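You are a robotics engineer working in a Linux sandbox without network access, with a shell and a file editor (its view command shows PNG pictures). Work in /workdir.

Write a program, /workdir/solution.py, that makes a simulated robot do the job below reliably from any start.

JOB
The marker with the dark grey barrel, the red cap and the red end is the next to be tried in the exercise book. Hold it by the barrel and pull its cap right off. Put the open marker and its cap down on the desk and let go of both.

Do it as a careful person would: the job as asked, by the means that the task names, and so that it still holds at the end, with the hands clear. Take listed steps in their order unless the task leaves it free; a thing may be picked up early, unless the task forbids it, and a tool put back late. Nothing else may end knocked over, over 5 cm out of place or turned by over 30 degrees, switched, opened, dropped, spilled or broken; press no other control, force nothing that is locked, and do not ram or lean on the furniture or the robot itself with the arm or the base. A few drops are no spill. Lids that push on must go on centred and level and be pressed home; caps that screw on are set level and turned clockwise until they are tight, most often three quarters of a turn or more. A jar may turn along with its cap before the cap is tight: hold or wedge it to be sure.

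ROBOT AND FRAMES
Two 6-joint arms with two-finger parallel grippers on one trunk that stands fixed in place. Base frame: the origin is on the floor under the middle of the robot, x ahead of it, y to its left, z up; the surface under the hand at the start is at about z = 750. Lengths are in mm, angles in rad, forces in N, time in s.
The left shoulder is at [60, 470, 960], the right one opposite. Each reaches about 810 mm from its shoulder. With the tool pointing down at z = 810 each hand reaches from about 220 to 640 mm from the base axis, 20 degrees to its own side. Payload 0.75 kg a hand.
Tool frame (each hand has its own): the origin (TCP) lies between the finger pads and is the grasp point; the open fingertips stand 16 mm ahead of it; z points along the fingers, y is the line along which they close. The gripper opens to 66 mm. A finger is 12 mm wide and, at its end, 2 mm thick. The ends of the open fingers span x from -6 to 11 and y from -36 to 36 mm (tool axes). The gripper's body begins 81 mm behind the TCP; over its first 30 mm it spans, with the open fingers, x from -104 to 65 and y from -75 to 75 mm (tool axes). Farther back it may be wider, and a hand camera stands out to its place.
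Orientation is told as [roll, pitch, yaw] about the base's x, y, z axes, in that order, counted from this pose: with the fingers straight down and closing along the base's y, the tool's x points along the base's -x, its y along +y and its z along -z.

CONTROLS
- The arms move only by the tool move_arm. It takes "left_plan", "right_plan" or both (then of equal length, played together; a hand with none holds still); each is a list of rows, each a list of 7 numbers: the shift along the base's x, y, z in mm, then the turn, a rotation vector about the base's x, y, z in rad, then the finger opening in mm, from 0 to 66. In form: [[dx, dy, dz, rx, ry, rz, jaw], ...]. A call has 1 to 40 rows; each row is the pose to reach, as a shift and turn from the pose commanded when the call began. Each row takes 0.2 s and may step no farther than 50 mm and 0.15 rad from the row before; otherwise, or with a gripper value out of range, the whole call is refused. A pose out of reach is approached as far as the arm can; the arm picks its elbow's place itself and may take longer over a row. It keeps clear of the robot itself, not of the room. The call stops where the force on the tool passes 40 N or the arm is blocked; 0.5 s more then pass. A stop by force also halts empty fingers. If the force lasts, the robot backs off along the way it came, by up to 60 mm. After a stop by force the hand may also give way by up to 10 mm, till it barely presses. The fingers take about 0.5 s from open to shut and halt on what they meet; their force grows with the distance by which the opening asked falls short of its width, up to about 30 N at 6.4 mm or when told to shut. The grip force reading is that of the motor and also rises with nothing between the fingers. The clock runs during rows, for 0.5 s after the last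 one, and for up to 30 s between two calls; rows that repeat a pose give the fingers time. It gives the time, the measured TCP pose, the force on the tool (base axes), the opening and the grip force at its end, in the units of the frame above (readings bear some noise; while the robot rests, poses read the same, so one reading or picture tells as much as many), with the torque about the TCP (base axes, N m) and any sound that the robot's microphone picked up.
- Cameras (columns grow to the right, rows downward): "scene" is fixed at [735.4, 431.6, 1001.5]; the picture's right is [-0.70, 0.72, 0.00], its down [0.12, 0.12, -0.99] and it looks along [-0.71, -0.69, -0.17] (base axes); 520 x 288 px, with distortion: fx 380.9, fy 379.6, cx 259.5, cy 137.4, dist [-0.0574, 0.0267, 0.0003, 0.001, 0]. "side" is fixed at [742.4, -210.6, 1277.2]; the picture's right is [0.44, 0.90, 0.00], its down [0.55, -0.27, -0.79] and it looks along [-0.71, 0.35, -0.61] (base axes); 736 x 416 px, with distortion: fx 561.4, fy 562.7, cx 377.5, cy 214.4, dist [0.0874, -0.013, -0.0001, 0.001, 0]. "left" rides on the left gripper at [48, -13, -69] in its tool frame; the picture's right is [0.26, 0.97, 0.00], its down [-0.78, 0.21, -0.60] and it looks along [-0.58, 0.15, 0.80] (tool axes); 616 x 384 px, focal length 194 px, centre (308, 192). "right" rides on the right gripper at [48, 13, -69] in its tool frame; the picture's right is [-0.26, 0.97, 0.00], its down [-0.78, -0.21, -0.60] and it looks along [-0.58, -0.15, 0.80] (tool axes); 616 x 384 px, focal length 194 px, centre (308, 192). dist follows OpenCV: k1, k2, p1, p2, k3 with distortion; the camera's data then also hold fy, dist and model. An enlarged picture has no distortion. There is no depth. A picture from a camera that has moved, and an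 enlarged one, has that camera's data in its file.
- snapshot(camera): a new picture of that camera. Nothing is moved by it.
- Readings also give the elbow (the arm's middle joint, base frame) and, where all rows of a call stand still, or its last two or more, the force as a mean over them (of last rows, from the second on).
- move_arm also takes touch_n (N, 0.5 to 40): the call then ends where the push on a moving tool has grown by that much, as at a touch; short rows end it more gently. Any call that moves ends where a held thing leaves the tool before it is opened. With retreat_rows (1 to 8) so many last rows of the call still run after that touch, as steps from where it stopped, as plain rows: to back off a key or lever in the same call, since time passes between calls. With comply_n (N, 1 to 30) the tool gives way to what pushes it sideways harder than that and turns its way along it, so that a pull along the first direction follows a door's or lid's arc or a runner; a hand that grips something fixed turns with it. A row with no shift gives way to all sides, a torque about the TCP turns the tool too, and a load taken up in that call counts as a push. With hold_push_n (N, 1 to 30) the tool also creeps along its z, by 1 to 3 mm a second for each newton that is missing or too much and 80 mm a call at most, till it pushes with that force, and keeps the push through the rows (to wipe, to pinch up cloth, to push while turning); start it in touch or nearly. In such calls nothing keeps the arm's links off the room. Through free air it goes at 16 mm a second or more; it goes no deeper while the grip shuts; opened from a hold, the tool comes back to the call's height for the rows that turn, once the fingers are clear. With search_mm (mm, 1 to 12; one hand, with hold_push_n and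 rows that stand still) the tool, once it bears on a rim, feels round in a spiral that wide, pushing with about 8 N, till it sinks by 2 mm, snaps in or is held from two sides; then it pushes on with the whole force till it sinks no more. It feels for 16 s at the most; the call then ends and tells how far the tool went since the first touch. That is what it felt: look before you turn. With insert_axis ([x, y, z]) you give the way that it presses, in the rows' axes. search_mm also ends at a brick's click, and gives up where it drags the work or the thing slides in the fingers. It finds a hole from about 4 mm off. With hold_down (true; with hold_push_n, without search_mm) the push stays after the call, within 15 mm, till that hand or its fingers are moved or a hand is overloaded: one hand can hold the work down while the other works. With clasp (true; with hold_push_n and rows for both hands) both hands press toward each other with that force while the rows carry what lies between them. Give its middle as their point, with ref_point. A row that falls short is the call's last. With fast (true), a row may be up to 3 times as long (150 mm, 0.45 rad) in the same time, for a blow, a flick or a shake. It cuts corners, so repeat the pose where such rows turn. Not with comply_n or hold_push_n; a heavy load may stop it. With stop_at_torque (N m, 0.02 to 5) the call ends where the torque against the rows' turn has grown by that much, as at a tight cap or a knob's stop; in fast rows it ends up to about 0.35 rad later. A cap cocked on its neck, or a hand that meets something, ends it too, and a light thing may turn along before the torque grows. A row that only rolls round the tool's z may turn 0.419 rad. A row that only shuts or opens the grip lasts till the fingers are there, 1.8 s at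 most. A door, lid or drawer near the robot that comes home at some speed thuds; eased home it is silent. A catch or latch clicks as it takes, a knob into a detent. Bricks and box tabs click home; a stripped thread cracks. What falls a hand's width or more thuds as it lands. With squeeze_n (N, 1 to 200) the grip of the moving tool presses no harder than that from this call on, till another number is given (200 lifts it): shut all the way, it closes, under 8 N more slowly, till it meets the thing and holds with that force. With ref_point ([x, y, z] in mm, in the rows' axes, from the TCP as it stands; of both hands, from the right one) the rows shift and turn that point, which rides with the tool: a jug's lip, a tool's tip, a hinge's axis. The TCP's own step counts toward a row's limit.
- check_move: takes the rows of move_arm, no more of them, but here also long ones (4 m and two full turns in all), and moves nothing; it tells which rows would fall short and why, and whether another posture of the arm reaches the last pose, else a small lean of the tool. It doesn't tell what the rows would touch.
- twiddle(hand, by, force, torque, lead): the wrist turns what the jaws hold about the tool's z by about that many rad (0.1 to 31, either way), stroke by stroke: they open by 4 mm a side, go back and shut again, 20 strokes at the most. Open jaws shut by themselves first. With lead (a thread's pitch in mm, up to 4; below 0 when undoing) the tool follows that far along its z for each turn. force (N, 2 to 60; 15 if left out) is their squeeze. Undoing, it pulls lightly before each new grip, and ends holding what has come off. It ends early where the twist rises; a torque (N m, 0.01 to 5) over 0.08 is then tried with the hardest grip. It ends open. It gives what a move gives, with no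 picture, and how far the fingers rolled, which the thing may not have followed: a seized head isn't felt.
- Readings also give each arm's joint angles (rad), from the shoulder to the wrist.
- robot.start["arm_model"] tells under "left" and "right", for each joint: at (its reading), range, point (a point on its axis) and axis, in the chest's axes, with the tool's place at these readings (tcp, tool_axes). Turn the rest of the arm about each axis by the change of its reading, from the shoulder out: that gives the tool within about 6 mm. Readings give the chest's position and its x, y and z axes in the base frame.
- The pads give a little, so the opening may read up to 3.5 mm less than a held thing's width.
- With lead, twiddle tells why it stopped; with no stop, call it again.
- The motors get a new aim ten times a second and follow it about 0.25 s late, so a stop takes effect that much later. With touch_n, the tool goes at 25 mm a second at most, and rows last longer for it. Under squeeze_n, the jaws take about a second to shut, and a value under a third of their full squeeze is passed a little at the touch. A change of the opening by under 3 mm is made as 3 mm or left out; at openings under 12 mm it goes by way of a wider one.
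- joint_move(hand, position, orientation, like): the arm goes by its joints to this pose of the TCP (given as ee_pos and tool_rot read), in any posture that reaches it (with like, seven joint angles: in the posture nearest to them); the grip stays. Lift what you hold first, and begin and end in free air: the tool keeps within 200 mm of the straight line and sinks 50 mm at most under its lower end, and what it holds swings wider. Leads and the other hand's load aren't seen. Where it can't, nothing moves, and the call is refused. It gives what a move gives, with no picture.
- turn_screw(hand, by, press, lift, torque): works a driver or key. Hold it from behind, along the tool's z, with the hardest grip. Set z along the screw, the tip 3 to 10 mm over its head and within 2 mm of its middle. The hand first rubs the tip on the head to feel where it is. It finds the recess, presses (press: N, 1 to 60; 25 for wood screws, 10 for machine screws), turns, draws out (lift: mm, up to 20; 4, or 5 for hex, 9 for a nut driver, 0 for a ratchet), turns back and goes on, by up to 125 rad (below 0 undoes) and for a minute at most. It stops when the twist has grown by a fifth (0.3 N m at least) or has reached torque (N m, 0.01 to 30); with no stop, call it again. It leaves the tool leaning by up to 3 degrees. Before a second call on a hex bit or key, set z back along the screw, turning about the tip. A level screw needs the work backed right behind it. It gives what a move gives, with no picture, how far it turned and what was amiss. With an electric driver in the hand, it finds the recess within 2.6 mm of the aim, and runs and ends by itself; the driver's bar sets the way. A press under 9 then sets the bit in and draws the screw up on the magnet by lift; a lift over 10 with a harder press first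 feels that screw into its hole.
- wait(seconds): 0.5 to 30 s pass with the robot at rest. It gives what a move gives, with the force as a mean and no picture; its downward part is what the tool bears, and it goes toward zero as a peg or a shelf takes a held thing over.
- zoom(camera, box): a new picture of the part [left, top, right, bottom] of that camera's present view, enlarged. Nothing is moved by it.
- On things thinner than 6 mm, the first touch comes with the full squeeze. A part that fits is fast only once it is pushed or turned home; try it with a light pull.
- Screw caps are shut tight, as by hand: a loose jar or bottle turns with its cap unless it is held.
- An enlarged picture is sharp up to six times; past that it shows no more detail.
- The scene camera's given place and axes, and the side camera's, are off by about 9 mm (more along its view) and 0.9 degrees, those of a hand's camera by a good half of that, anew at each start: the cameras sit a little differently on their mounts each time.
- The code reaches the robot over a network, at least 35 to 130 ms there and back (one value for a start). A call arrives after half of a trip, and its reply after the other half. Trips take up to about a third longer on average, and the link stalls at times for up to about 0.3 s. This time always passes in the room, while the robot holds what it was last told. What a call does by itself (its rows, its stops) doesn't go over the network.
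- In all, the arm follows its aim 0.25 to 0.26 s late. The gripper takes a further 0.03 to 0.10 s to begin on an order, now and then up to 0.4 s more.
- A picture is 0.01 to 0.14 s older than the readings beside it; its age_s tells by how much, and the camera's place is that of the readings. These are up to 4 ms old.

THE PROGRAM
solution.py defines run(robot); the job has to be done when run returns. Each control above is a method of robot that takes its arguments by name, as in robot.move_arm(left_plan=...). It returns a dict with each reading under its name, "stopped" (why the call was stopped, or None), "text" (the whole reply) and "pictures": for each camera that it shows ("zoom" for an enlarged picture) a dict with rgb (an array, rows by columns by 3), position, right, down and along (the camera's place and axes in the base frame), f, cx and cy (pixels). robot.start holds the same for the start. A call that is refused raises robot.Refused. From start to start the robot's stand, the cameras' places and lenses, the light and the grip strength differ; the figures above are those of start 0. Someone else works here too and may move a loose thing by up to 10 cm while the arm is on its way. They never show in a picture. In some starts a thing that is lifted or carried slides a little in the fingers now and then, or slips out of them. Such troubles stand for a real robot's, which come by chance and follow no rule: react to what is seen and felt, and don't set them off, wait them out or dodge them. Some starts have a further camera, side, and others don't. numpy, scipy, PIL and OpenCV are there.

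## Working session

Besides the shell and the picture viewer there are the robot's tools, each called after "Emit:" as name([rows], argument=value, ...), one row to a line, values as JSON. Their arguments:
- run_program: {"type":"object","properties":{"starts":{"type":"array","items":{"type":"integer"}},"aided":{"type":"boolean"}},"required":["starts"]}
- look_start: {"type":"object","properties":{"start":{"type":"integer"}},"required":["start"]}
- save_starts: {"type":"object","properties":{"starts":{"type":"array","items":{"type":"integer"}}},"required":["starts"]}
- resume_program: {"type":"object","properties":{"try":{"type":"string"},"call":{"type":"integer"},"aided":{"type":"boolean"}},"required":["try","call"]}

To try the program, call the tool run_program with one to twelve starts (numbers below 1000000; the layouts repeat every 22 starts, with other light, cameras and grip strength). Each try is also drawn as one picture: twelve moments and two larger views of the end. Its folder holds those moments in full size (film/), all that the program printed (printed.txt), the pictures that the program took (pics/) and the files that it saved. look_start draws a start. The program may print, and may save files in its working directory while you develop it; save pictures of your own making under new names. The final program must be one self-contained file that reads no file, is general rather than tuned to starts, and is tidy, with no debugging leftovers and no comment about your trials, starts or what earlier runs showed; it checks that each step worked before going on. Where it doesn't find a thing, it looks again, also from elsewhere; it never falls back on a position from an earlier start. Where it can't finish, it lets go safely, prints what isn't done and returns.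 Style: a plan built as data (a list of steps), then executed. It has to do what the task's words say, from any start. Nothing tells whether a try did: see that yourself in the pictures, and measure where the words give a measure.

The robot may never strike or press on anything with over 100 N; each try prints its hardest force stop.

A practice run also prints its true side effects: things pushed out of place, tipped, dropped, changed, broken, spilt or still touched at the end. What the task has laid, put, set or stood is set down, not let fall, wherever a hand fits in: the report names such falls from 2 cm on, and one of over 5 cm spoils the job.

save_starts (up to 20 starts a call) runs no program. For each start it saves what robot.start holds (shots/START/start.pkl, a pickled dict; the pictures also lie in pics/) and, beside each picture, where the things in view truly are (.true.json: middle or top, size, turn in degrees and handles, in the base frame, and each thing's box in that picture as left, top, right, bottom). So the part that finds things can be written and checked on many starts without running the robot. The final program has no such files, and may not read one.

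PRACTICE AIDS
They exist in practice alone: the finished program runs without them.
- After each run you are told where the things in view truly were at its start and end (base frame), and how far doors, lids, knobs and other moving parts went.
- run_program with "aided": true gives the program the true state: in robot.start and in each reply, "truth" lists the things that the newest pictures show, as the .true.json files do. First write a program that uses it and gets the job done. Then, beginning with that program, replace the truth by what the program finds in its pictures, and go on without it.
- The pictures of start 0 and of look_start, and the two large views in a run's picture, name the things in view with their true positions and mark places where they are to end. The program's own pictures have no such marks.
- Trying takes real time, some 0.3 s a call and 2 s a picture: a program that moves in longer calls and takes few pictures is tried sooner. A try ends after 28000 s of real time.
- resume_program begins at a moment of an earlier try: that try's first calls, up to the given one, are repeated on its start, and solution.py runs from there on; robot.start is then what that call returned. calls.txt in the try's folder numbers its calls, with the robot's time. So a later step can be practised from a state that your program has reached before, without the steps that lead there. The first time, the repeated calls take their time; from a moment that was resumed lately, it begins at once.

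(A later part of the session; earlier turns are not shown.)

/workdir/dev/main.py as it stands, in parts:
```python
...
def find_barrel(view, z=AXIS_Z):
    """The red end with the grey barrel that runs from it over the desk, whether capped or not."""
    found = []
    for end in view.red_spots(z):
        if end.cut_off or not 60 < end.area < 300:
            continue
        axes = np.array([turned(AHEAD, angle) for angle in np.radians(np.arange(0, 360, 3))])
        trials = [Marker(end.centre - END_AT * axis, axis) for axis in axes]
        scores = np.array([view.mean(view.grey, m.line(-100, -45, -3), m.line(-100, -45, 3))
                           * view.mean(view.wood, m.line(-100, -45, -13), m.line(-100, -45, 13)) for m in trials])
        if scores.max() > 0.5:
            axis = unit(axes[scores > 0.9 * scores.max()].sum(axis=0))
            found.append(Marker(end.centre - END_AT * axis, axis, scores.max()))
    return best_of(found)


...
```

```bash
cd /workdir && sed -i 's/trials = \[Marker/guesses = [Marker/; s/for m in trials\])/for m in guesses])/' dev/main.py && cp dev/main.py solution.py && sed -n 206,220p solution.py && awk 'length>120' solution.py | wc -l
```

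```text
def find_barrel(view, z=AXIS_Z):
    """The red end with the grey barrel that runs from it over the desk, whether capped or not."""
    found = []
    for end in view.red_spots(z):
        if end.cut_off or not 60 < end.area < 300:
            continue
        axes = np.array([turned(AHEAD, angle) for angle in np.radians(np.arange(0, 360, 3))])
        guesses = [Marker(end.centre - END_AT * axis, axis) for axis in axes]
        scores = np.array([view.mean(view.grey, m.line(-100, -45, -3), m.line(-100, -45, 3))
                           * view.mean(view.wood, m.line(-100, -45, -13), m.line(-100, -45, 13)) for m in guesses])
        if scores.max() > 0.5:
            axis = unit(axes[scores > 0.9 * scores.max()].sum(axis=0))
            found.append(Marker(end.centre - END_AT * axis, axis, scores.max()))
    return best_of(found)

0
```

Emit:
run_program(starts=[29,30,31,32,33,7351,64209,181818,352901,540077,703456,961234])

```text
start 29: the program ran to its end; ended at 55 s after 75 calls; force stops 0; side effects: none; picture: runs/025_start29/film.png
truly, at the start (base frame, mm): red permanent marker middle [338.0, -17.0, 758.0], turned -90.0 degrees; red permanent marker cap middle [345.0, 38.0, 759.0], turned -89.0 degrees; scale tare key middle [473.0, 285.0, 766.0], slid to -0.0 (shut 0.0, open 2.0); exercise book's left page middle [539.0, 49.0, 754.0], its own corners [[427.0, 104.0, 753.0], [444.0, -33.0, 752.0], [652.0, -6.0, 752.0], [635.0, 130.0, 756.0]], 100% lying open; exercise book cover middle [540.0, 47.0, 752.0], turned to 0.0 degrees (shut 180.0, open 0.0); desk scale middle [556.0, 330.0, 759.0], turned -98.0 degrees; exercise book's right page middle [557.0, -90.0, 754.0], its own corners [[444.0, -35.0, 752.0], [461.0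, -171.0, 754.0], [670.0, -145.0, 753.0], [652.0, -8.0, 752.0]], 100% lying open; exercise book middle [557.0, -91.0, 752.0], turned -83.0 degrees; game controller middle [662.0, -287.0, 768.0], turned -90.0 degrees; thumb stick middle [706.0, -274.0, 793.0], turned to 0.0 degrees (shut 0.0, open 20.0); charging pad middle [450.0, -535.0, 754.0], turned -90.0 degrees; black gel pen cap middle [723.0, 242.0, 756.0], turned -61.0 degrees; clear gel pen cap middle [733.0, 261.0, 756.0], turned 101.0 degrees; blue big-tank marker middle [748.0, -82.0, 759.0], turned -76.0 degrees; charging pad lead middle [550.0, -579.0, 752.0]
truly, at the end (base frame, mm): red permanent marker middle [337.0, -50.0, 757.0], turned 83.0 degrees; red permanent marker cap middle [350.0, 71.0, 758.0], turned -85.0 degrees; exercise book's left page middle [539.0, 49.0, 754.0], its own corners [[427.0, 104.0, 753.0], [444.0, -33.0, 752.0], [652.0, -6.0, 752.0], [635.0, 130.0, 756.0]], 100% lying open; exercise book cover middle [540.0, 47.0, 752.0], turned to 0.0 degrees (shut 180.0, open 0.0); exercise book's right page middle [557.0, -90.0, 754.0], its own corners [[444.0, -35.0, 752.0], [461.0, -171.0, 754.0], [670.0, -145.0, 753.0], [652.0, -8.0, 752.0]], 100% lying open; exercise book middle [557.0, -91.0, 752.0], turned -83.0 degrees; scale tare key middle [473.0, 285.0, 766.0], slid to -0.0 (shut 0.0, open 2.0); desk scale middle [556.0, 330.0, 759.0], turned -98.0 degrees; blue big-tank marker cap middle [738.0, -30.0, 760.0], turned -76.0 degrees; game controller middle [662.0, -287.0, 768.0], turned -90.0 degrees; blue big-tank marker middle [748.0, -82.0, 759.0], turned -76.0 degrees; sky blue art marker cap middle [779.0, 30.0, 758.0], turned -105.0 degrees; blue refillable marker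 cap middle [766.0, -49.0, 770.0], turned -130.0 degrees
truly, parts that move: scale tare key slides from 0 (shut) to 2 (open) mm: -0 at the start, -0 to -0 on the way, -0 at the end; exercise book cover turns from 180 (shut) to 0 (open) degrees: 0 at the start, 0 to 0 on the way, 0 at the end; thumb stick turns from 0 (shut) to 20 (open) degrees: 0 at the start, 0 to 0 on the way, 0 at the end; scale power key slides from 0 (shut) to 2 (open) mm: -0 at the start, -0 to -0 on the way, -0 at the end
Done: the open marker and its cap lie on the desk.

start 30: the program ran to its end; ended at 52 s after 74 calls; force stops 0; side effects: none; picture: runs/025_start30/film.png
truly, at the start (base frame, mm): red permanent marker middle [338.0, 33.0, 758.0], turned -90.0 degrees; red permanent marker cap middle [345.0, 88.0, 759.0], turned -89.0 degrees; exercise book's left page middle [539.0, 99.0, 754.0], its own corners [[427.0, 154.0, 753.0], [444.0, 17.0, 752.0], [652.0, 44.0, 752.0], [635.0, 180.0, 756.0]], 100% lying open; exercise book cover middle [540.0, 97.0, 752.0], turned to 0.0 degrees (shut 180.0, open 0.0); scale tare key middle [473.0, 335.0, 766.0], slid to -0.0 (shut 0.0, open 2.0); exercise book's right page middle [557.0, -40.0, 754.0], its own corners [[444.0, 15.0, 752.0], [461.0, -121.0, 754.0], [670.0, -95.0, 753.0], [652.0, 42.0, 752.0]], 100% lying open; exercise book middle [557.0, -41.0, 752.0], turned -83.0 degrees; desk scale middle [556.0, 380.0, 759.0], turned -98.0 degrees; scale power key middle [488.0, 446.0, 766.0], slid to -0.0 (shut 0.0, open 2.0); black gel pen cap middle [723.0, 292.0, 756.0], turned -61.0 degrees; clear gel pen cap middle [733.0, 311.0, 756.0], turned 101.0 degrees; game controller middle [662.0,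 -237.0, 768.0], turned -90.0 degrees; blue big-tank marker cap middle [738.0, 20.0, 760.0], turned -76.0 degrees
truly, at the end (base frame, mm): red permanent marker middle [340.0, 1.0, 757.0], turned 82.0 degrees; red permanent marker cap middle [350.0, 124.0, 758.0], turned -84.0 degrees; exercise book's left page middle [539.0, 99.0, 754.0], its own corners [[427.0, 154.0, 753.0], [444.0, 17.0, 752.0], [652.0, 44.0, 752.0], [635.0, 180.0, 756.0]], 100% lying open; exercise book cover middle [540.0, 97.0, 752.0], turned to 0.0 degrees (shut 180.0, open 0.0); exercise book's right page middle [557.0, -40.0, 754.0], its own corners [[444.0, 15.0, 752.0], [461.0, -121.0, 754.0], [670.0, -95.0, 753.0], [652.0, 42.0, 752.0]], 100% lying open; exercise book middle [557.0, -41.0, 752.0], turned -83.0 degrees; scale tare key middle [473.0, 335.0, 766.0], slid to -0.0 (shut 0.0, open 2.0); desk scale middle [556.0, 380.0, 759.0], turned -98.0 degrees; scale power key middle [488.0, 446.0, 766.0], slid to -0.0 (shut 0.0, open 2.0); game controller middle [662.0, -237.0, 768.0], turned -90.0 degrees; blue big-tank marker cap middle [738.0, 20.0, 760.0], turned -76.0 degrees; black gel pen cap middle [723.0, 292.0, 756.0], turned -61.0 degrees; navy felt pen cap middle [753.0, 47.0, 755.0], turned -166.0 degrees; pink felt pen cap middle [761.0, 82.0, 755.0], turned 2.0 degrees; blue big-tank marker middle [748.0, -32.0, 759.0], turned -76.0 degrees; clear gel pen cap middle [733.0, 311.0, 756.0], turned 101.0 degrees
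truly, parts that move: exercise book cover turns from 180 (shut) to 0 (open) degrees: 0 at the start, 0 to 0 on the way, 0 at the end; scale tare key slides from 0 (shut) to 2 (open) mm: -0 at the start, -0 to -0 on the way, -0 at the end; scale power key slides from 0 (shut) to 2 (open) mm: -0 at the start, -0 to -0 on the way, -0 at the end
Done: the open marker and its cap lie on the desk.

start 31: the program ran to its end; ended at 56 s after 79 calls; force stops 0; side effects: none; picture: runs/025_start31/film.png
truly, at the start (base frame, mm): red permanent marker middle [388.0, 33.0, 758.0], turned -90.0 degrees; red permanent marker cap middle [395.0, 88.0, 759.0], turned -89.0 degrees; scale tare key middle [523.0, 335.0, 766.0], slid to -0.0 (shut 0.0, open 2.0); exercise book's left page middle [589.0, 99.0, 754.0], its own corners [[477.0, 154.0, 753.0], [494.0, 17.0, 752.0], [702.0, 44.0, 752.0], [685.0, 180.0, 756.0]], 100% lying open; exercise book cover middle [590.0, 97.0, 752.0], turned to 0.0 degrees (shut 180.0, open 0.0); desk scale middle [606.0, 380.0, 759.0], turned -98.0 degrees; exercise book's right page middle [607.0, -40.0, 754.0], its own corners [[494.0, 15.0, 752.0], [511.0, -121.0, 754.0], [720.0, -95.0, 753.0], [702.0, 42.0, 752.0]], 100% lying open; exercise book middle [607.0, -41.0, 752.0], turned -83.0 degrees
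truly, at the end (base frame, mm): red permanent marker middle [390.0, -2.0, 757.0], turned 82.0 degrees; red permanent marker cap middle [401.0, 119.0, 758.0], turned -84.0 degrees; exercise book's left page middle [589.0, 99.0, 754.0], its own corners [[477.0, 154.0, 753.0], [494.0, 17.0, 752.0], [702.0, 44.0, 752.0], [685.0, 180.0, 756.0]], 100% lying open; exercise book cover middle [590.0, 97.0, 752.0], turned to 0.0 degrees (shut 180.0, open 0.0); exercise book's right page middle [607.0, -40.0, 754.0], its own corners [[494.0, 15.0, 752.0], [511.0, -121.0, 754.0], [720.0, -95.0, 753.0], [702.0, 42.0, 752.0]], 100% lying open; exercise book middle [607.0, -41.0, 752.0], turned -83.0 degrees; scale tare key middle [523.0, 335.0, 766.0], slid to -0.0 (shut 0.0, open 2.0); desk scale middle [606.0, 380.0, 759.0], turned -98.0 degrees; scale power key middle [538.0, 446.0, 766.0], slid to -0.0 (shut 0.0, open 2.0); blue big-tank marker cap middle [788.0, 20.0, 760.0], turned -76.0 degrees; game controller middle [712.0, -237.0, 768.0], turned -90.0 degrees; black gel pen cap middle [773.0, 292.0, 756.0], turned -61.0 degrees; navy felt pen cap middle [803.0, 47.0, 755.0], turned -166.0 degrees; pink felt pen cap middle [811.0, 82.0, 755.0], turned 2.0 degrees; blue big-tank marker middle [798.0, -32.0, 759.0], turned -76.0 degrees; sky blue art marker cap middle [829.0, 80.0, 758.0], turned -105.0 degrees
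truly, parts that move: scale tare key slides from 0 (shut) to 2 (open) mm: -0 at the start, -0 to -0 on the way, -0 at the end; exercise book cover turns from 180 (shut) to 0 (open) degrees: 0 at the start, 0 to 0 on the way, 0 at the end; thumb stick turns from 0 (shut) to 20 (open) degrees: 0 at the start, 0 to 0 on the way, 0 at the end; scale power key slides from 0 (shut) to 2 (open) mm: -0 at the start, -0 to -0 on the way, -0 at the end
Done: the open marker and its cap lie on the desk.

start 32: the program ran to its end; ended at 50 s after 67 calls; force stops 0; side effects: none; picture: runs/025_start32/film.png
truly, at the start (base frame, mm): red permanent marker middle [338.0, -17.0, 758.0], turned -90.0 degrees; red permanent marker cap middle [345.0, 38.0, 759.0], turned -89.0 degrees; exercise book's left page middle [539.0, 49.0, 754.0], its own corners [[427.0, 104.0, 753.0], [444.0, -33.0, 752.0], [652.0, -6.0, 752.0], [635.0, 130.0, 756.0]], 100% lying open; exercise book cover middle [540.0, 47.0, 752.0], turned to 0.0 degrees (shut 180.0, open 0.0); scale tare key middle [473.0, 285.0, 766.0], slid to -0.0 (shut 0.0, open 2.0); exercise book's right page middle [557.0, -90.0, 754.0], its own corners [[444.0, -34.0, 752.0], [461.0, -171.0, 754.0], [670.0, -145.0, 753.0], [652.0, -8.0, 752.0]], 100% lying open; exercise book middle [557.0, -91.0, 752.0], turned -83.0 degrees; desk scale middle [556.0, 330.0, 759.0], turned -98.0 degrees; scale power key middle [488.0, 396.0, 766.0], slid to -0.0 (shut 0.0, open 2.0)
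truly, at the end (base frame, mm): red permanent marker middle [335.0, -52.0, 757.0], turned 82.0 degrees; red permanent marker cap middle [352.0, 68.0, 758.0], turned -85.0 degrees; exercise book's left page middle [539.0, 49.0, 754.0], its own corners [[427.0, 104.0, 753.0], [444.0, -33.0, 752.0], [652.0, -6.0, 752.0], [635.0, 130.0, 756.0]], 100% lying open; exercise book cover middle [540.0, 47.0, 752.0], turned to 0.0 degrees (shut 180.0, open 0.0); exercise book's right page middle [557.0, -90.0, 754.0], its own corners [[444.0, -34.0, 752.0], [461.0, -171.0, 754.0], [670.0, -145.0, 753.0], [652.0, -8.0, 752.0]], 100% lying open; exercise book middle [557.0, -91.0, 752.0], turned -83.0 degrees; scale tare key middle [473.0, 285.0, 766.0], slid to -0.0 (shut 0.0, open 2.0); desk scale middle [556.0, 330.0, 759.0], turned -98.0 degrees; scale power key middle [488.0, 396.0, 766.0], slid to -0.0 (shut 0.0, open 2.0); blue big-tank marker cap middle [738.0, -30.0, 760.0], turned -76.0 degrees; navy felt pen cap middle [753.0, -3.0, 755.0], turned -166.0 degrees; pink felt pen cap middle [761.0, 33.0, 755.0], turned 2.0 degrees; blue big-tank marker middle [748.0, -82.0, 759.0], turned -76.0 degrees; blue refillable marker cap middle [766.0, -49.0, 770.0], turned -130.0 degrees; sky blue art marker cap middle [779.0, 30.0, 758.0], turned -105.0 degrees
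truly, parts that move: exercise book cover turns from 180 (shut) to 0 (open) degrees: 0 at the start, 0 to 0 on the way, 0 at the end; scale tare key slides from 0 (shut) to 2 (open) mm: -0 at the start, -0 to -0 on the way, -0 at the end; scale power key slides from 0 (shut) to 2 (open) mm: -0 at the start, -0 to -0 on the way, -0 at the end
Done: the open marker and its cap lie on the desk.

start 33: the program ran to its end; ended at 54 s after 75 calls; force stops 0; side effects: none; picture: runs/025_start33/film.png
truly, at the start (base frame, mm): red permanent marker middle [338.0, 33.0, 758.0], turned -90.0 degrees; scale tare key middle [473.0, 335.0, 766.0], slid to -0.0 (shut 0.0, open 2.0); desk scale middle [556.0, 380.0, 759.0], turned -98.0 degrees; scale power key middle [488.0, 446.0, 766.0], slid to -0.0 (shut 0.0, open 2.0); exercise book's left page middle [539.0, 99.0, 754.0], its own corners [[427.0, 154.0, 753.0], [444.0, 17.0, 752.0], [652.0, 44.0, 752.0], [635.0, 180.0, 756.0]], 100% lying open; red permanent marker cap middle [345.0, 88.0, 759.0], turned -89.0 degrees; exercise book cover middle [540.0, 97.0, 752.0], turned to 0.0 degrees (shut 180.0, open 0.0); black gel pen cap middle [723.0, 292.0, 756.0], turned -61.0 degrees; exercise book's right page middle [557.0, -40.0, 754.0], its own corners [[444.0, 15.0, 752.0], [461.0, -121.0, 754.0], [670.0, -95.0, 753.0], [652.0, 42.0, 752.0]], 100% lying open; exercise book middle [557.0, -41.0, 752.0], turned -83.0 degrees; clear gel pen cap middle [733.0, 311.0, 756.0], turned 101.0 degrees; clear gel pen middle [772.0, 345.0, 755.0], turned -157.0 degrees; clear gel pen middle [773.0, 363.0, 755.0], turned -161.0 degrees; black gel pen cap middle [783.0, 261.0, 756.0], turned 34.0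 degrees; worn flip chart marker middle [804.0, 278.0, 771.0], turned -82.0 degrees; black gel pen middle [775.0, 379.0, 755.0], turned -161.0 degrees
truly, at the end (base frame, mm): red permanent marker middle [332.0, 2.0, 757.0], turned 83.0 degrees; red permanent marker cap middle [333.0, 125.0, 758.0], turned 172.0 degrees; exercise book's left page middle [539.0, 99.0, 754.0], its own corners [[427.0, 154.0, 753.0], [444.0, 17.0, 752.0], [652.0, 44.0, 752.0], [635.0, 180.0, 756.0]], 100% lying open; exercise book cover middle [540.0, 97.0, 752.0], turned to 0.0 degrees (shut 180.0, open 0.0); exercise book's right page middle [557.0, -40.0, 754.0], its own corners [[444.0, 15.0, 752.0], [461.0, -121.0, 754.0], [670.0, -95.0, 753.0], [652.0, 42.0, 752.0]], 100% lying open; exercise book middle [557.0, -41.0, 752.0], turned -83.0 degrees; scale tare key middle [473.0, 335.0, 766.0], slid to -0.0 (shut 0.0, open 2.0); desk scale middle [556.0, 380.0, 759.0], turned -98.0 degrees; scale power key middle [488.0, 446.0, 766.0], slid to -0.0 (shut 0.0, open 2.0); game controller middle [662.0, -237.0, 768.0], turned -90.0 degrees; black gel pen cap middle [723.0, 292.0, 756.0], turned -61.0 degrees; navy felt pen cap middle [753.0, 47.0, 755.0], turned -166.0 degrees; pink felt pen cap middle [761.0, 82.0, 755.0], turned 2.0 degrees; thumb stick middle [706.0, -224.0, 793.0], turned to 0.0 degrees (shut 0.0, open 20.0); blue big-tank marker middle [748.0, -32.0, 759.0], turned -76.0 degrees; clear gel pen cap middle [733.0, 311.0, 756.0], turned 101.0 degrees
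truly, parts that move: scale tare key slides from 0 (shut) to 2 (open) mm: -0 at the start, -0 to -0 on the way, -0 at the end; scale power key slides from 0 (shut) to 2 (open) mm: -0 at the start, -0 to -0 on the way, -0 at the end; exercise book cover turns from 180 (shut) to 0 (open) degrees: 0 at the start, 0 to 0 on the way, 0 at the end; thumb stick turns from 0 (shut) to 20 (open) degrees: 0 at the start, 0 to 0 on the way, 0 at the end
Done: the open marker and its cap lie on the desk.

start 7351: the program ran to its end; ended at 64 s after 84 calls; force stops 0; side effects: none; picture: runs/025_start7351/film.png
truly, at the start (base frame, mm): red permanent marker middle [388.0, 33.0, 758.0], turned -90.0 degrees; red permanent marker cap middle [395.0, 88.0, 759.0], turned -89.0 degrees; exercise book's right page middle [607.0, -40.0, 754.0], its own corners [[494.0, 15.0, 752.0], [511.0, -121.0, 754.0], [720.0, -95.0, 753.0], [702.0, 42.0, 752.0]], 100% lying open; exercise book middle [607.0, -41.0, 752.0], turned -83.0 degrees; scale tare key middle [523.0, 335.0, 766.0], slid to -0.0 (shut 0.0, open 2.0); controller back button middle [728.0, -237.0, 786.0], slid to -0.0 (shut 0.0, open 2.0); exercise book's left page middle [589.0, 99.0, 754.0], its own corners [[477.0, 154.0, 753.0], [494.0, 17.0, 752.0], [702.0, 44.0, 752.0], [685.0, 180.0, 756.0]], 100% lying open; exercise book cover middle [590.0, 97.0, 752.0], turned to 0.0 degrees (shut 180.0, open 0.0); charging pad middle [500.0, -485.0, 754.0], turned -90.0 degrees; game controller middle [712.0, -237.0, 768.0], turned -90.0 degrees; controller pairing button middle [740.0, -222.0, 786.0], slid to -0.0 (shut 0.0, open 2.0); thumb stick middle [756.0, -224.0, 793.0], turned to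 0.0 degrees (shut 0.0, open 20.0)
truly, at the end (base frame, mm): red permanent marker middle [384.0, 2.0, 757.0], turned 83.0 degrees; red permanent marker cap middle [394.0, 118.0, 758.0], turned -85.0 degrees; exercise book's left page middle [589.0, 99.0, 754.0], its own corners [[477.0, 154.0, 753.0], [494.0, 17.0, 752.0], [702.0, 44.0, 752.0], [685.0, 180.0, 756.0]], 100% lying open; exercise book cover middle [590.0, 97.0, 752.0], turned to 0.0 degrees (shut 180.0, open 0.0); exercise book's right page middle [607.0, -40.0, 754.0], its own corners [[494.0, 15.0, 752.0], [511.0, -121.0, 754.0], [720.0, -95.0, 753.0], [702.0, 42.0, 752.0]], 100% lying open; exercise book middle [607.0, -41.0, 752.0], turned -83.0 degrees; desk scale middle [606.0, 380.0, 759.0], turned -98.0 degrees; controller back button middle [728.0, -237.0, 786.0], slid to -0.0 (shut 0.0, open 2.0); controller pairing button middle [740.0, -222.0, 786.0], slid to -0.0 (shut 0.0, open 2.0); game controller middle [712.0, -237.0, 768.0], turned -90.0 degrees; thumb stick middle [756.0, -224.0, 793.0], turned to 0.0 degrees (shut 0.0, open 20.0)
truly, parts that move: scale tare key slides from 0 (shut) to 2 (open) mm: -0 at the start, -0 to -0 on the way, -0 at the end; controller back button slides from 0 (shut) to 2 (open) mm: -0 at the start, -0 to -0 on the way, -0 at the end; exercise book cover turns from 180 (shut) to 0 (open) degrees: 0 at the start, 0 to 0 on the way, 0 at the end; controller pairing button slides from 0 (shut) to 2 (open) mm: -0 at the start, -0 to -0 on the way, -0 at the end; thumb stick turns from 0 (shut) to 20 (open) degrees: 0 at the start, 0 to 0 on the way, 0 at the end; scale power key slides from 0 (shut) to 2 (open) mm: -0 at the start, -0 to -0 on the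 way, -0 at the end
Done: the open marker and its cap lie on the desk.

start 64209: the program ran to its end; ended at 57 s after 73 calls; force stops 0; side effects: none; picture: runs/025_start64209/film.png
truly, at the start (base frame, mm): red permanent marker middle [338.0, 33.0, 758.0], turned -90.0 degrees; red permanent marker cap middle [345.0, 88.0, 759.0], turned -89.0 degrees; scale tare key middle [473.0, 335.0, 766.0], slid to -0.0 (shut 0.0, open 2.0); exercise book's left page middle [539.0, 99.0, 754.0], its own corners [[427.0, 154.0, 753.0], [444.0, 17.0, 752.0], [652.0, 44.0, 752.0], [635.0, 180.0, 756.0]], 100% lying open; exercise book cover middle [540.0, 97.0, 752.0], turned to 0.0 degrees (shut 180.0, open 0.0); desk scale middle [556.0, 380.0, 759.0], turned -98.0 degrees; exercise book's right page middle [557.0, -40.0, 754.0], its own corners [[444.0, 15.0, 752.0], [461.0, -121.0, 754.0], [670.0, -95.0, 753.0], [652.0, 42.0, 752.0]], 100% lying open; exercise book middle [557.0, -41.0, 752.0], turned -83.0 degrees; scale power key middle [488.0, 446.0, 766.0], slid to -0.0 (shut 0.0, open 2.0); black gel pen cap middle [723.0, 292.0, 756.0], turned -61.0 degrees; game controller middle [662.0, -237.0, 768.0], turned -90.0 degrees
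truly, at the end (base frame, mm): red permanent marker middle [333.0, -1.0, 757.0], turned 83.0 degrees; red permanent marker cap middle [349.0, 124.0, 758.0], turned -84.0 degrees; exercise book's left page middle [539.0, 99.0, 754.0], its own corners [[427.0, 154.0, 753.0], [444.0, 17.0, 752.0], [652.0, 44.0, 752.0], [635.0, 180.0, 756.0]], 100% lying open; exercise book cover middle [540.0, 97.0, 752.0], turned to 0.0 degrees (shut 180.0, open 0.0); exercise book's right page middle [557.0, -40.0, 754.0], its own corners [[444.0, 15.0, 752.0], [461.0, -121.0, 754.0], [670.0, -95.0, 753.0], [652.0, 42.0, 752.0]], 100% lying open; exercise book middle [557.0, -41.0, 752.0], turned -83.0 degrees; scale tare key middle [473.0, 335.0, 766.0], slid to -0.0 (shut 0.0, open 2.0); desk scale middle [556.0, 380.0, 759.0], turned -98.0 degrees; blue big-tank marker cap middle [738.0, 20.0, 760.0], turned -76.0 degrees; black gel pen cap middle [723.0, 292.0, 756.0], turned -61.0 degrees; game controller middle [662.0, -237.0, 768.0], turned -90.0 degrees; navy felt pen cap middle [753.0, 47.0, 755.0], turned -166.0 degrees; pink felt pen cap middle [761.0, 82.0, 755.0], turned 2.0 degrees; clear gel pen cap middle [733.0, 311.0, 756.0], turned 101.0 degrees; blue big-tank marker middle [748.0, -32.0, 759.0], turned -76.0 degrees; sky blue art marker cap middle [779.0, 80.0, 758.0], turned -105.0 degrees
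truly, parts that move: scale tare key slides from 0 (shut) to 2 (open) mm: -0 at the start, -0 to -0 on the way, -0 at the end; exercise book cover turns from 180 (shut) to 0 (open) degrees: 0 at the start, 0 to 0 on the way, 0 at the end; scale power key slides from 0 (shut) to 2 (open) mm: -0 at the start, -0 to -0 on the way, -0 at the end
Done: the open marker and its cap lie on the desk.

start 181818: the program ran to its end; ended at 57 s after 71 calls; force stops 0; side effects: none; picture: runs/025_start181818/film.png
truly, at the start (base frame, mm): red permanent marker middle [338.0, -17.0, 758.0], turned -90.0 degrees; red permanent marker cap middle [345.0, 38.0, 759.0], turned -89.0 degrees; scale tare key middle [473.0, 285.0, 766.0], slid to -0.0 (shut 0.0, open 2.0); exercise book's left page middle [539.0, 49.0, 754.0], its own corners [[427.0, 104.0, 753.0], [444.0, -33.0, 752.0], [652.0, -6.0, 752.0], [635.0, 130.0, 756.0]], 100% lying open; exercise book cover middle [540.0, 47.0, 752.0], turned to 0.0 degrees (shut 180.0, open 0.0); exercise book's right page middle [557.0, -90.0, 754.0], its own corners [[444.0, -35.0, 752.0], [461.0, -171.0, 754.0], [670.0, -145.0, 753.0], [652.0, -8.0, 752.0]], 100% lying open; exercise book middle [557.0, -91.0, 752.0], turned -83.0 degrees; desk scale middle [556.0, 330.0, 759.0], turned -98.0 degrees; game controller middle [662.0, -287.0, 768.0], turned -90.0 degrees; charging pad middle [450.0, -535.0, 754.0], turned -90.0 degrees
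truly, at the end (base frame, mm): red permanent marker middle [339.0, -52.0, 757.0], turned 82.0 degrees; red permanent marker cap middle [341.0, 70.0, 758.0], turned 173.0 degrees; exercise book's left page middle [539.0, 49.0, 754.0], its own corners [[427.0, 104.0, 753.0], [444.0, -33.0, 752.0], [652.0, -6.0, 752.0], [635.0, 130.0, 756.0]], 100% lying open; exercise book cover middle [540.0, 47.0, 752.0], turned to 0.0 degrees (shut 180.0, open 0.0); exercise book's right page middle [557.0, -90.0, 754.0], its own corners [[444.0, -35.0, 752.0], [461.0, -171.0, 754.0], [670.0, -145.0, 753.0], [652.0, -8.0, 752.0]], 100% lying open; exercise book middle [557.0, -91.0, 752.0], turned -83.0 degrees; scale tare key middle [473.0, 285.0, 766.0], slid to -0.0 (shut 0.0, open 2.0); desk scale middle [556.0, 330.0, 759.0], turned -98.0 degrees; game controller middle [662.0, -287.0, 768.0], turned -90.0 degrees; thumb stick middle [706.0, -274.0, 793.0], turned to 0.0 degrees (shut 0.0, open 20.0)
truly, parts that move: scale tare key slides from 0 (shut) to 2 (open) mm: -0 at the start, -0 to -0 on the way, -0 at the end; exercise book cover turns from 180 (shut) to 0 (open) degrees: 0 at the start, 0 to 0 on the way, 0 at the end; thumb stick turns from 0 (shut) to 20 (open) degrees: 0 at the start, 0 to 0 on the way, 0 at the end; scale power key slides from 0 (shut) to 2 (open) mm: -0 at the start, -0 to -0 on the way, -0 at the end
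Done: the open marker and its cap lie on the desk.

start 352901: the program ran to its end; ended at 57 s after 78 calls; force stops 0; side effects: none; picture: runs/025_start352901/film.png
truly, at the start (base frame, mm): red permanent marker middle [338.0, 33.0, 758.0], turned -90.0 degrees; red permanent marker cap middle [345.0, 88.0, 759.0], turned -89.0 degrees; exercise book's left page middle [539.0, 99.0, 754.0], its own corners [[427.0, 154.0, 753.0], [444.0, 17.0, 752.0], [652.0, 44.0, 752.0], [635.0, 180.0, 756.0]], 100% lying open; exercise book cover middle [540.0, 97.0, 752.0], turned to 0.0 degrees (shut 180.0, open 0.0); scale tare key middle [473.0, 335.0, 766.0], slid to -0.0 (shut 0.0, open 2.0); exercise book middle [557.0, -41.0, 752.0], turned -83.0 degrees; exercise book's right page middle [557.0, -40.0, 754.0], its own corners [[444.0, 15.0, 752.0], [461.0, -121.0, 754.0], [670.0, -95.0, 753.0], [652.0, 42.0, 752.0]], 100% lying open; desk scale middle [556.0, 380.0, 759.0], turned -98.0 degrees; scale power key middle [488.0, 446.0, 766.0], slid to -0.0 (shut 0.0, open 2.0); black gel pen cap middle [723.0, 292.0, 756.0], turned -61.0 degrees; blue big-tank marker cap middle [738.0, 20.0, 760.0], turned -76.0 degrees; clear gel pen cap middle [733.0, 311.0, 756.0], turned 101.0 degrees; pink felt pen cap middle [761.0, 82.0, 755.0], turned 2.0 degrees; navy felt pen cap middle [753.0, 47.0, 755.0], turned -166.0 degrees; game controller middle [662.0, -237.0, 768.0], turned -90.0 degrees; thumb stick middle [706.0, -224.0, 793.0], turned to 0.0 degrees (shut 0.0, open 20.0)
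truly, at the end (base frame, mm): red permanent marker middle [338.0, -1.0, 757.0], turned 83.0 degrees; red permanent marker cap middle [350.0, 121.0, 758.0], turned -84.0 degrees; exercise book's left page middle [539.0, 99.0, 754.0], its own corners [[427.0, 154.0, 753.0], [444.0, 17.0, 752.0], [652.0, 44.0, 752.0], [635.0, 180.0, 756.0]], 100% lying open; exercise book cover middle [540.0, 97.0, 752.0], turned to 0.0 degrees (shut 180.0, open 0.0); exercise book's right page middle [557.0, -40.0, 754.0], its own corners [[444.0, 15.0, 752.0], [461.0, -121.0, 754.0], [670.0, -95.0, 753.0], [652.0, 42.0, 752.0]], 100% lying open; exercise book middle [557.0, -41.0, 752.0], turned -83.0 degrees; scale tare key middle [473.0, 335.0, 766.0], slid to -0.0 (shut 0.0, open 2.0); desk scale middle [556.0, 380.0, 759.0], turned -98.0 degrees; scale power key middle [488.0, 446.0, 766.0], slid to -0.0 (shut 0.0, open 2.0); game controller middle [662.0, -237.0, 768.0], turned -90.0 degrees; black gel pen cap middle [723.0, 292.0, 756.0], turned -61.0 degrees; pink felt pen cap middle [761.0, 82.0, 755.0], turned 2.0 degrees; thumb stick middle [706.0, -224.0, 793.0], turned to 0.0 degrees (shut 0.0, open 20.0); blue big-tank marker middle [748.0, -32.0, 759.0], turned -76.0 degrees; clear gel pen cap middle [733.0, 311.0, 756.0], turned 101.0 degrees; sky blue art marker cap middle [779.0, 80.0, 758.0], turned -105.0 degrees
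truly, parts that move: exercise book cover turns from 180 (shut) to 0 (open) degrees: 0 at the start, 0 to 0 on the way, 0 at the end; scale tare key slides from 0 (shut) to 2 (open) mm: -0 at the start, -0 to -0 on the way, -0 at the end; scale power key slides from 0 (shut) to 2 (open) mm: -0 at the start, -0 to -0 on the way, -0 at the end; thumb stick turns from 0 (shut) to 20 (open) degrees: 0 at the start, 0 to 0 on the way, 0 at the end
Done: the open marker and its cap lie on the desk.

start 540077: the program ran to its end; ended at 62 s after 77 calls; force stops 0; side effects: none; picture: runs/025_start540077/film.png
truly, at the start (base frame, mm): red permanent marker middle [338.0, 33.0, 758.0], turned -90.0 degrees; red permanent marker cap middle [345.0, 88.0, 759.0], turned -89.0 degrees; exercise book's left page middle [539.0, 99.0, 754.0], its own corners [[427.0, 154.0, 753.0], [444.0, 17.0, 752.0], [652.0, 44.0, 752.0], [635.0, 180.0, 756.0]], 100% lying open; exercise book cover middle [540.0, 97.0, 752.0], turned to 0.0 degrees (shut 180.0, open 0.0); scale tare key middle [473.0, 335.0, 766.0], slid to -0.0 (shut 0.0, open 2.0); exercise book's right page middle [557.0, -40.0, 754.0], its own corners [[444.0, 15.0, 752.0], [461.0, -121.0, 754.0], [670.0, -95.0, 753.0], [652.0, 42.0, 752.0]], 100% lying open; exercise book middle [557.0, -41.0, 752.0], turned -83.0 degrees; desk scale middle [556.0, 380.0, 759.0], turned -98.0 degrees
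truly, at the end (base frame, mm): red permanent marker middle [337.0, 1.0, 757.0], turned 85.0 degrees; red permanent marker cap middle [344.0, 122.0, 758.0], turned -84.0 degrees; exercise book's left page middle [539.0, 99.0, 754.0], its own corners [[427.0, 154.0, 753.0], [444.0, 17.0, 752.0], [652.0, 44.0, 752.0], [635.0, 180.0, 756.0]], 100% lying open; exercise book cover middle [540.0, 97.0, 752.0], turned to 0.0 degrees (shut 180.0, open 0.0); exercise book's right page middle [557.0, -40.0, 754.0], its own corners [[444.0, 15.0, 752.0], [461.0, -121.0, 754.0], [670.0, -95.0, 753.0], [652.0, 42.0, 752.0]], 100% lying open; exercise book middle [557.0, -41.0, 752.0], turned -83.0 degrees; scale tare key middle [473.0, 335.0, 766.0], slid to -0.0 (shut 0.0, open 2.0); desk scale middle [556.0, 380.0, 759.0], turned -98.0 degrees; game controller middle [662.0, -237.0, 768.0], turned -90.0 degrees; thumb stick middle [706.0, -224.0, 793.0], turned to 0.0 degrees (shut 0.0, open 20.0); blue big-tank marker middle [748.0, -32.0, 759.0], turned -76.0 degrees
truly, parts that move: exercise book cover turns from 180 (shut) to 0 (open) degrees: 0 at the start, 0 to 0 on the way, 0 at the end; scale tare key slides from 0 (shut) to 2 (open) mm: -0 at the start, -0 to -0 on the way, -0 at the end; scale power key slides from 0 (shut) to 2 (open) mm: -0 at the start, -0 to -0 on the way, -0 at the end; thumb stick turns from 0 (shut) to 20 (open) degrees: 0 at the start, 0 to 0 on the way, 0 at the end
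Done: the open marker and its cap lie on the desk.

start 703456: the program ran to its end; ended at 59 s after 76 calls; force stops 0; side effects: none; picture: runs/025_start703456/film.png
truly, at the start (base frame, mm): red permanent marker middle [388.0, 33.0, 758.0], turned -90.0 degrees; scale tare key middle [523.0, 335.0, 766.0], slid to -0.0 (shut 0.0, open 2.0); red permanent marker cap middle [395.0, 88.0, 759.0], turned -89.0 degrees; scale power key middle [538.0, 446.0, 766.0], slid to -0.0 (shut 0.0, open 2.0); desk scale middle [606.0, 380.0, 759.0], turned -98.0 degrees; exercise book's left page middle [589.0, 99.0, 754.0], its own corners [[477.0, 154.0, 753.0], [494.0, 17.0, 752.0], [702.0, 44.0, 752.0], [685.0, 180.0, 756.0]], 100% lying open; exercise book cover middle [590.0, 97.0, 752.0], turned to 0.0 degrees (shut 180.0, open 0.0); exercise book's right page middle [607.0, -40.0, 754.0], its own corners [[494.0, 16.0, 752.0], [511.0, -121.0, 754.0], [720.0, -95.0, 753.0], [702.0, 42.0, 752.0]], 100% lying open; exercise book middle [607.0, -41.0, 752.0], turned -83.0 degrees; black gel pen cap middle [773.0, 293.0, 756.0], turned -61.0 degrees; clear gel pen cap middle [783.0, 311.0, 756.0], turned 101.0 degrees; clear gel pen middle [822.0, 345.0, 755.0], turned -157.0 degrees
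truly, at the end (base frame, mm): red permanent marker middle [376.0, 0.0, 757.0], turned 82.0 degrees; red permanent marker cap middle [385.0, 124.0, 758.0], turned 173.0 degrees; exercise book's left page middle [589.0, 99.0, 754.0], its own corners [[477.0, 154.0, 753.0], [494.0, 17.0, 752.0], [702.0, 44.0, 752.0], [685.0, 180.0, 756.0]], 100% lying open; exercise book cover middle [590.0, 97.0, 752.0], turned to 0.0 degrees (shut 180.0, open 0.0); exercise book's right page middle [607.0, -40.0, 754.0], its own corners [[494.0, 16.0, 752.0], [511.0, -121.0, 754.0], [720.0, -95.0, 753.0], [702.0, 42.0, 752.0]], 100% lying open; exercise book middle [607.0, -41.0, 752.0], turned -83.0 degrees; desk scale middle [606.0, 380.0, 759.0], turned -98.0 degrees; scale power key middle [538.0, 446.0, 766.0], slid to -0.0 (shut 0.0, open 2.0); blue big-tank marker cap middle [788.0, 20.0, 760.0], turned -76.0 degrees; black gel pen cap middle [773.0, 293.0, 756.0], turned -61.0 degrees; controller back button middle [728.0, -237.0, 786.0], slid to -0.0 (shut 0.0, open 2.0); controller pairing button middle [740.0, -221.0, 786.0], slid to -0.0 (shut 0.0, open 2.0); navy felt pen cap middle [803.0, 47.0, 755.0], turned -166.0 degrees; game controller middle [712.0, -237.0, 768.0], turned -90.0 degrees; pink felt pen cap middle [811.0, 83.0, 755.0], turned 2.0 degrees; clear gel pen cap middle [783.0, 311.0, 756.0], turned 101.0 degrees
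truly, parts that move: scale tare key slides from 0 (shut) to 2 (open) mm: -0 at the start, -0 to -0 on the way, -0 at the end; scale power key slides from 0 (shut) to 2 (open) mm: -0 at the start, -0 to -0 on the way, -0 at the end; exercise book cover turns from 180 (shut) to 0 (open) degrees: 0 at the start, 0 to 0 on the way, 0 at the end; controller back button slides from 0 (shut) to 2 (open) mm: -0 at the start, -0 to -0 on the way, -0 at the end; controller pairing button slides from 0 (shut) to 2 (open) mm: -0 at the start, -0 to -0 on the way, -0 at the end
Done: the open marker and its cap lie on the desk.

start 961234: the program ran to its end; ended at 56 s after 70 calls; force stops 0; side effects: none; picture: runs/025_start961234/film.png
truly, at the start (base frame, mm): red permanent marker middle [338.0, -17.0, 758.0], turned -90.0 degrees; red permanent marker cap middle [345.0, 38.0, 759.0], turned -89.0 degrees; exercise book's right page middle [557.0, -90.0, 754.0], its own corners [[444.0, -35.0, 752.0], [461.0, -171.0, 754.0], [670.0, -145.0, 753.0], [652.0, -8.0, 752.0]], 100% lying open; exercise book middle [557.0, -91.0, 752.0], turned -83.0 degrees; scale tare key middle [473.0, 285.0, 766.0], slid to -0.0 (shut 0.0, open 2.0); exercise book's left page middle [539.0, 49.0, 754.0], its own corners [[427.0, 104.0, 753.0], [444.0, -33.0, 752.0], [652.0, -6.0, 752.0], [635.0, 130.0, 756.0]], 100% lying open; exercise book cover middle [540.0, 47.0, 752.0], turned to 0.0 degrees (shut 180.0, open 0.0); game controller middle [662.0, -287.0, 768.0], turned -90.0 degrees; desk scale middle [556.0, 330.0, 759.0], turned -98.0 degrees; thumb stick middle [706.0, -274.0, 793.0], turned to 0.0 degrees (shut 0.0, open 20.0); charging pad middle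 [450.0, -535.0, 754.0], turned -90.0 degrees; blue big-tank marker middle [748.0, -82.0, 759.0], turned -76.0 degrees
truly, at the end (base frame, mm): red permanent marker middle [338.0, -51.0, 757.0], turned 82.0 degrees; red permanent marker cap middle [351.0, 70.0, 758.0], turned -85.0 degrees; exercise book's left page middle [539.0, 49.0, 754.0], its own corners [[427.0, 104.0, 753.0], [444.0, -33.0, 752.0], [652.0, -6.0, 752.0], [635.0, 130.0, 756.0]], 100% lying open; exercise book cover middle [540.0, 47.0, 752.0], turned to 0.0 degrees (shut 180.0, open 0.0); exercise book's right page middle [557.0, -90.0, 754.0], its own corners [[444.0, -35.0, 752.0], [461.0, -171.0, 754.0], [670.0, -145.0, 753.0], [652.0, -8.0, 752.0]], 100% lying open; exercise book middle [557.0, -91.0, 752.0], turned -83.0 degrees; scale tare key middle [473.0, 285.0, 766.0], slid to -0.0 (shut 0.0, open 2.0); desk scale middle [556.0, 330.0, 759.0], turned -98.0 degrees; game controller middle [662.0, -287.0, 768.0], turned -90.0 degrees; blue big-tank marker cap middle [738.0, -30.0, 760.0], turned -76.0 degrees; thumb stick middle [706.0, -274.0, 793.0], turned to 0.0 degrees (shut 0.0, open 20.0); pink felt pen cap middle [761.0, 32.0, 755.0], turned 2.0 degrees; blue big-tank marker middle [748.0, -82.0, 759.0], turned -76.0 degrees; blue refillable marker cap middle [766.0, -49.0, 770.0], turned -130.0 degrees
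truly, parts that move: scale tare key slides from 0 (shut) to 2 (open) mm: -0 at the start, -0 to -0 on the way, -0 at the end; exercise book cover turns from 180 (shut) to 0 (open) degrees: 0 at the start, 0 to 0 on the way, 0 at the end; thumb stick turns from 0 (shut) to 20 (open) degrees: 0 at the start, 0 to 0 on the way, 0 at the end; scale power key slides from 0 (shut) to 2 (open) mm: -0 at the start, -0 to -0 on the way, -0 at the end
Done: the open marker and its cap lie on the desk.
```

```bash
cd /workdir && cmp solution.py dev/main.py && echo same && ls runs/025_start29 runs/025_start29/film && ls runs/025_start29/pics | tail -8 && sed -n 44,56p runs/025_start29/calls.txt | cut -c1-260; cat runs/025_*/printed.txt | sort | uniq -c
python - <<'E'
import glob,cv2,numpy as np
ims=[]
for d in sorted(glob.glob('/workdir/runs/025_start*'),key=lambda s:int(s.split('start')[1])):
    f=sorted(glob.glob(d+'/pics/*_side.png'))[-1]
    im=cv2.resize(cv2.imread(f),(520,294)); cv2.putText(im,d.split('start')[1],(4,18),0,.6,(0,255,255),2); ims.append(im)
cv2.imwrite('/tmp/ends.png',np.vstack([np.hstack(ims[i:i+3]) for i in range(0,12,3)]))
ims=[]
for d in sorted(glob.glob('/workdir/runs/025_start*'),key=lambda s:int(s.split('start')[1])):
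    f=sorted(glob.glob(d+'/pics/*_left.png'))[-2]
    im=cv2.resize(cv2.imread(f),(400,250)); cv2.putText(im,d.split('start')[1],(4,18),0,.6,(0,255,255),2); ims.append(im)
cv2.imwrite('/tmp/held.png',np.vstack([np.hstack(ims[i:i+4]) for i in range(0,12,4)]))
E
```

```text
same
runs/025_start29:
calls.txt
film
film.png
pics
printed.txt
solution.py

runs/025_start29/film:
00_0s.png
01_0s.png
02_5s.png
03_17s.png
04_22s.png
05_28s.png
06_34s.png
07_39s.png
08_44s.png
09_55s.png
10_55s.png
11_55s.png
082_scene.json
082_scene.png
083_right.json
083_right.png
084_left.json
084_left.png
085_side.json
085_side.png
44 31.1 s move_arm
45 32.0 s move_arm
46 32.8 s move_arm
47 33.5 s move_arm
48 34.3 s move_arm
49 35.1 s move_arm
50 35.9 s move_arm
51 36.7 s move_arm
52 37.5 s move_arm
53 38.2 s move_arm
54 39.0 s move_arm
55 40.6 s move_arm
56 40.7 s snapshot
     12 Done: the open marker and its cap lie on the desk.
```

View /tmp/ends.png

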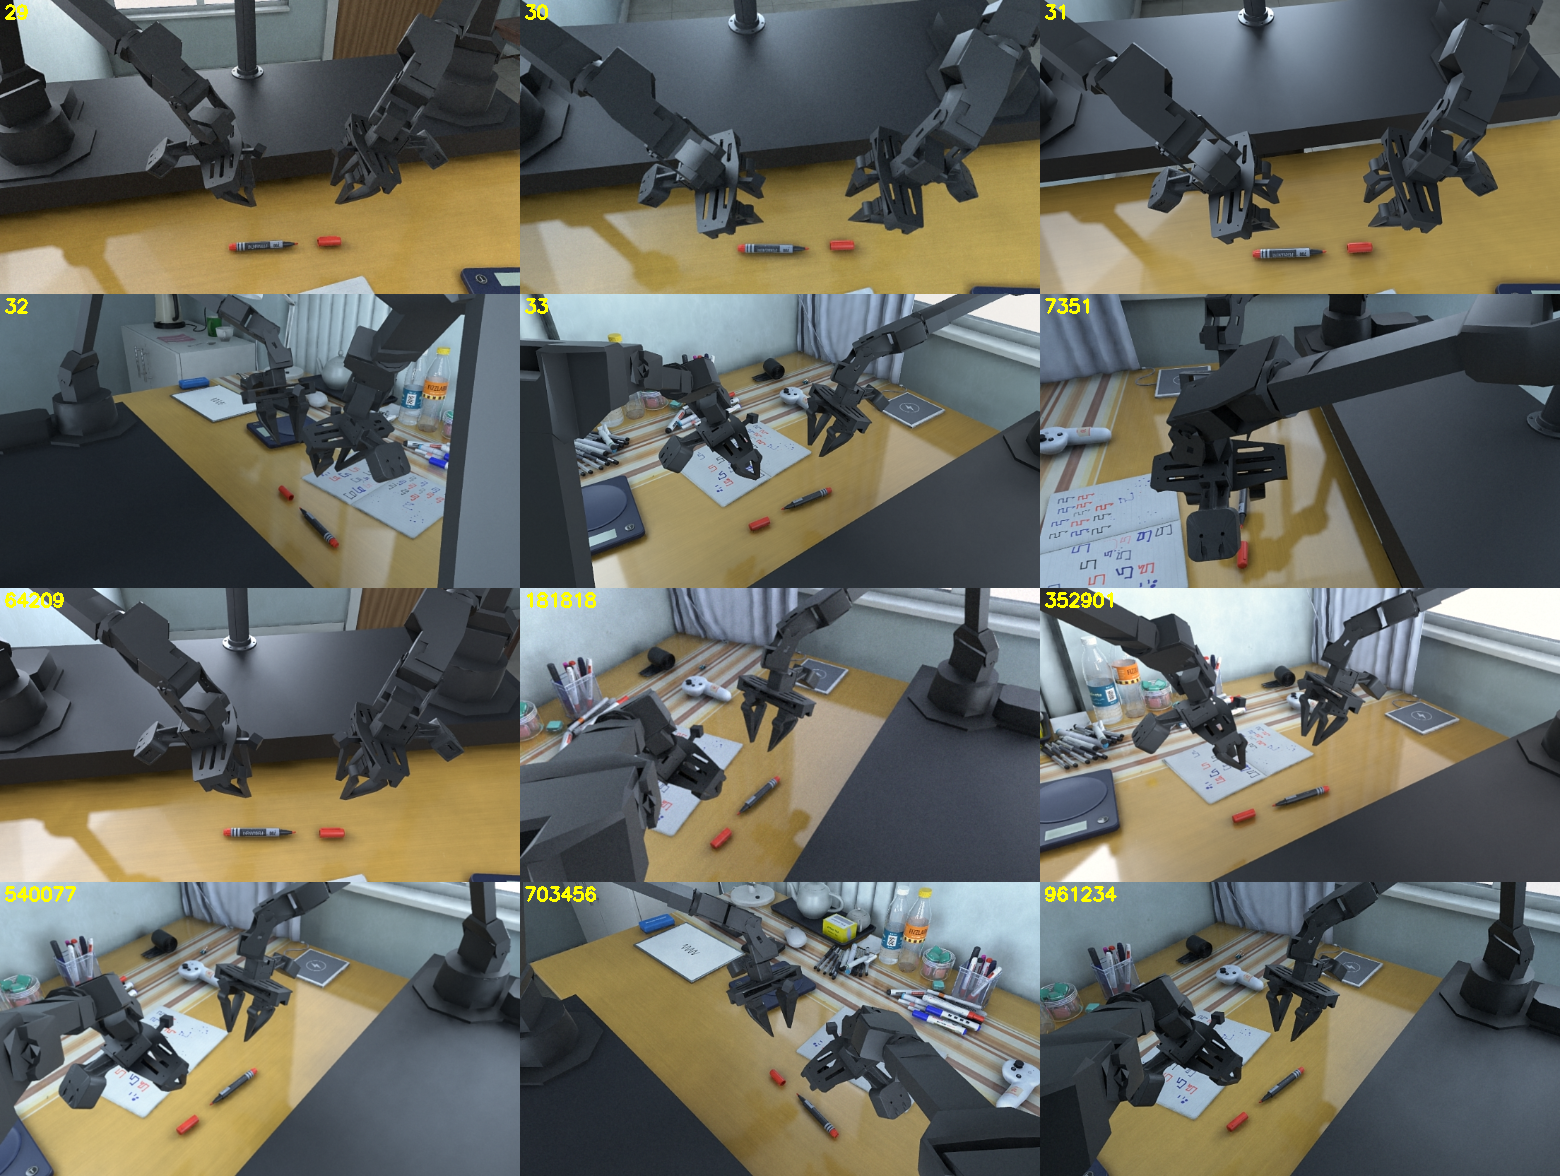

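View /tmp/held.png

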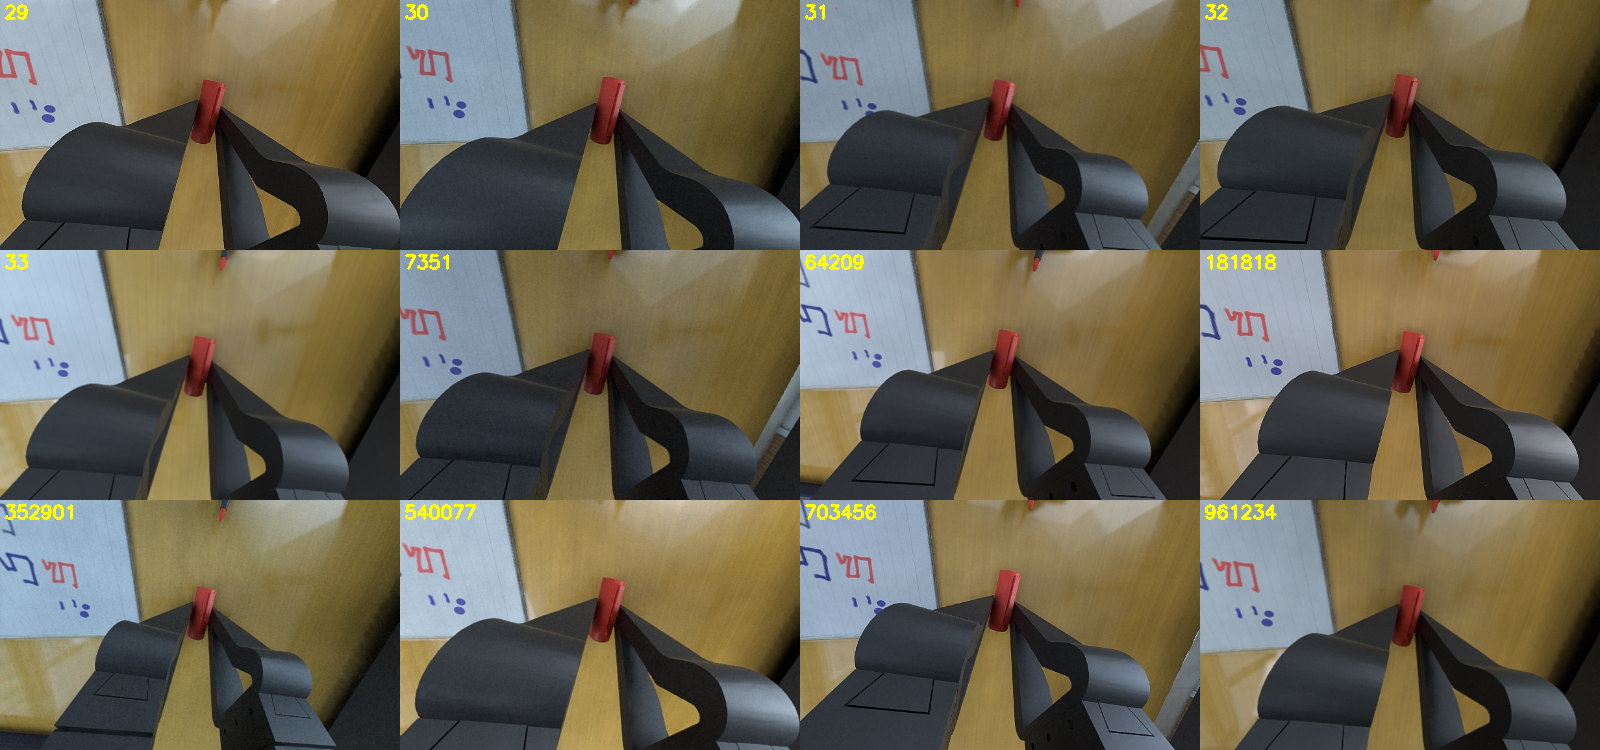

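```bash
cd /workdir && md5sum solution.py runs/025_*/solution.py | cut -d' ' -f1 | sort | uniq -c
```

```text
     13 291efd79fb12e1600f633114f3e21543
```

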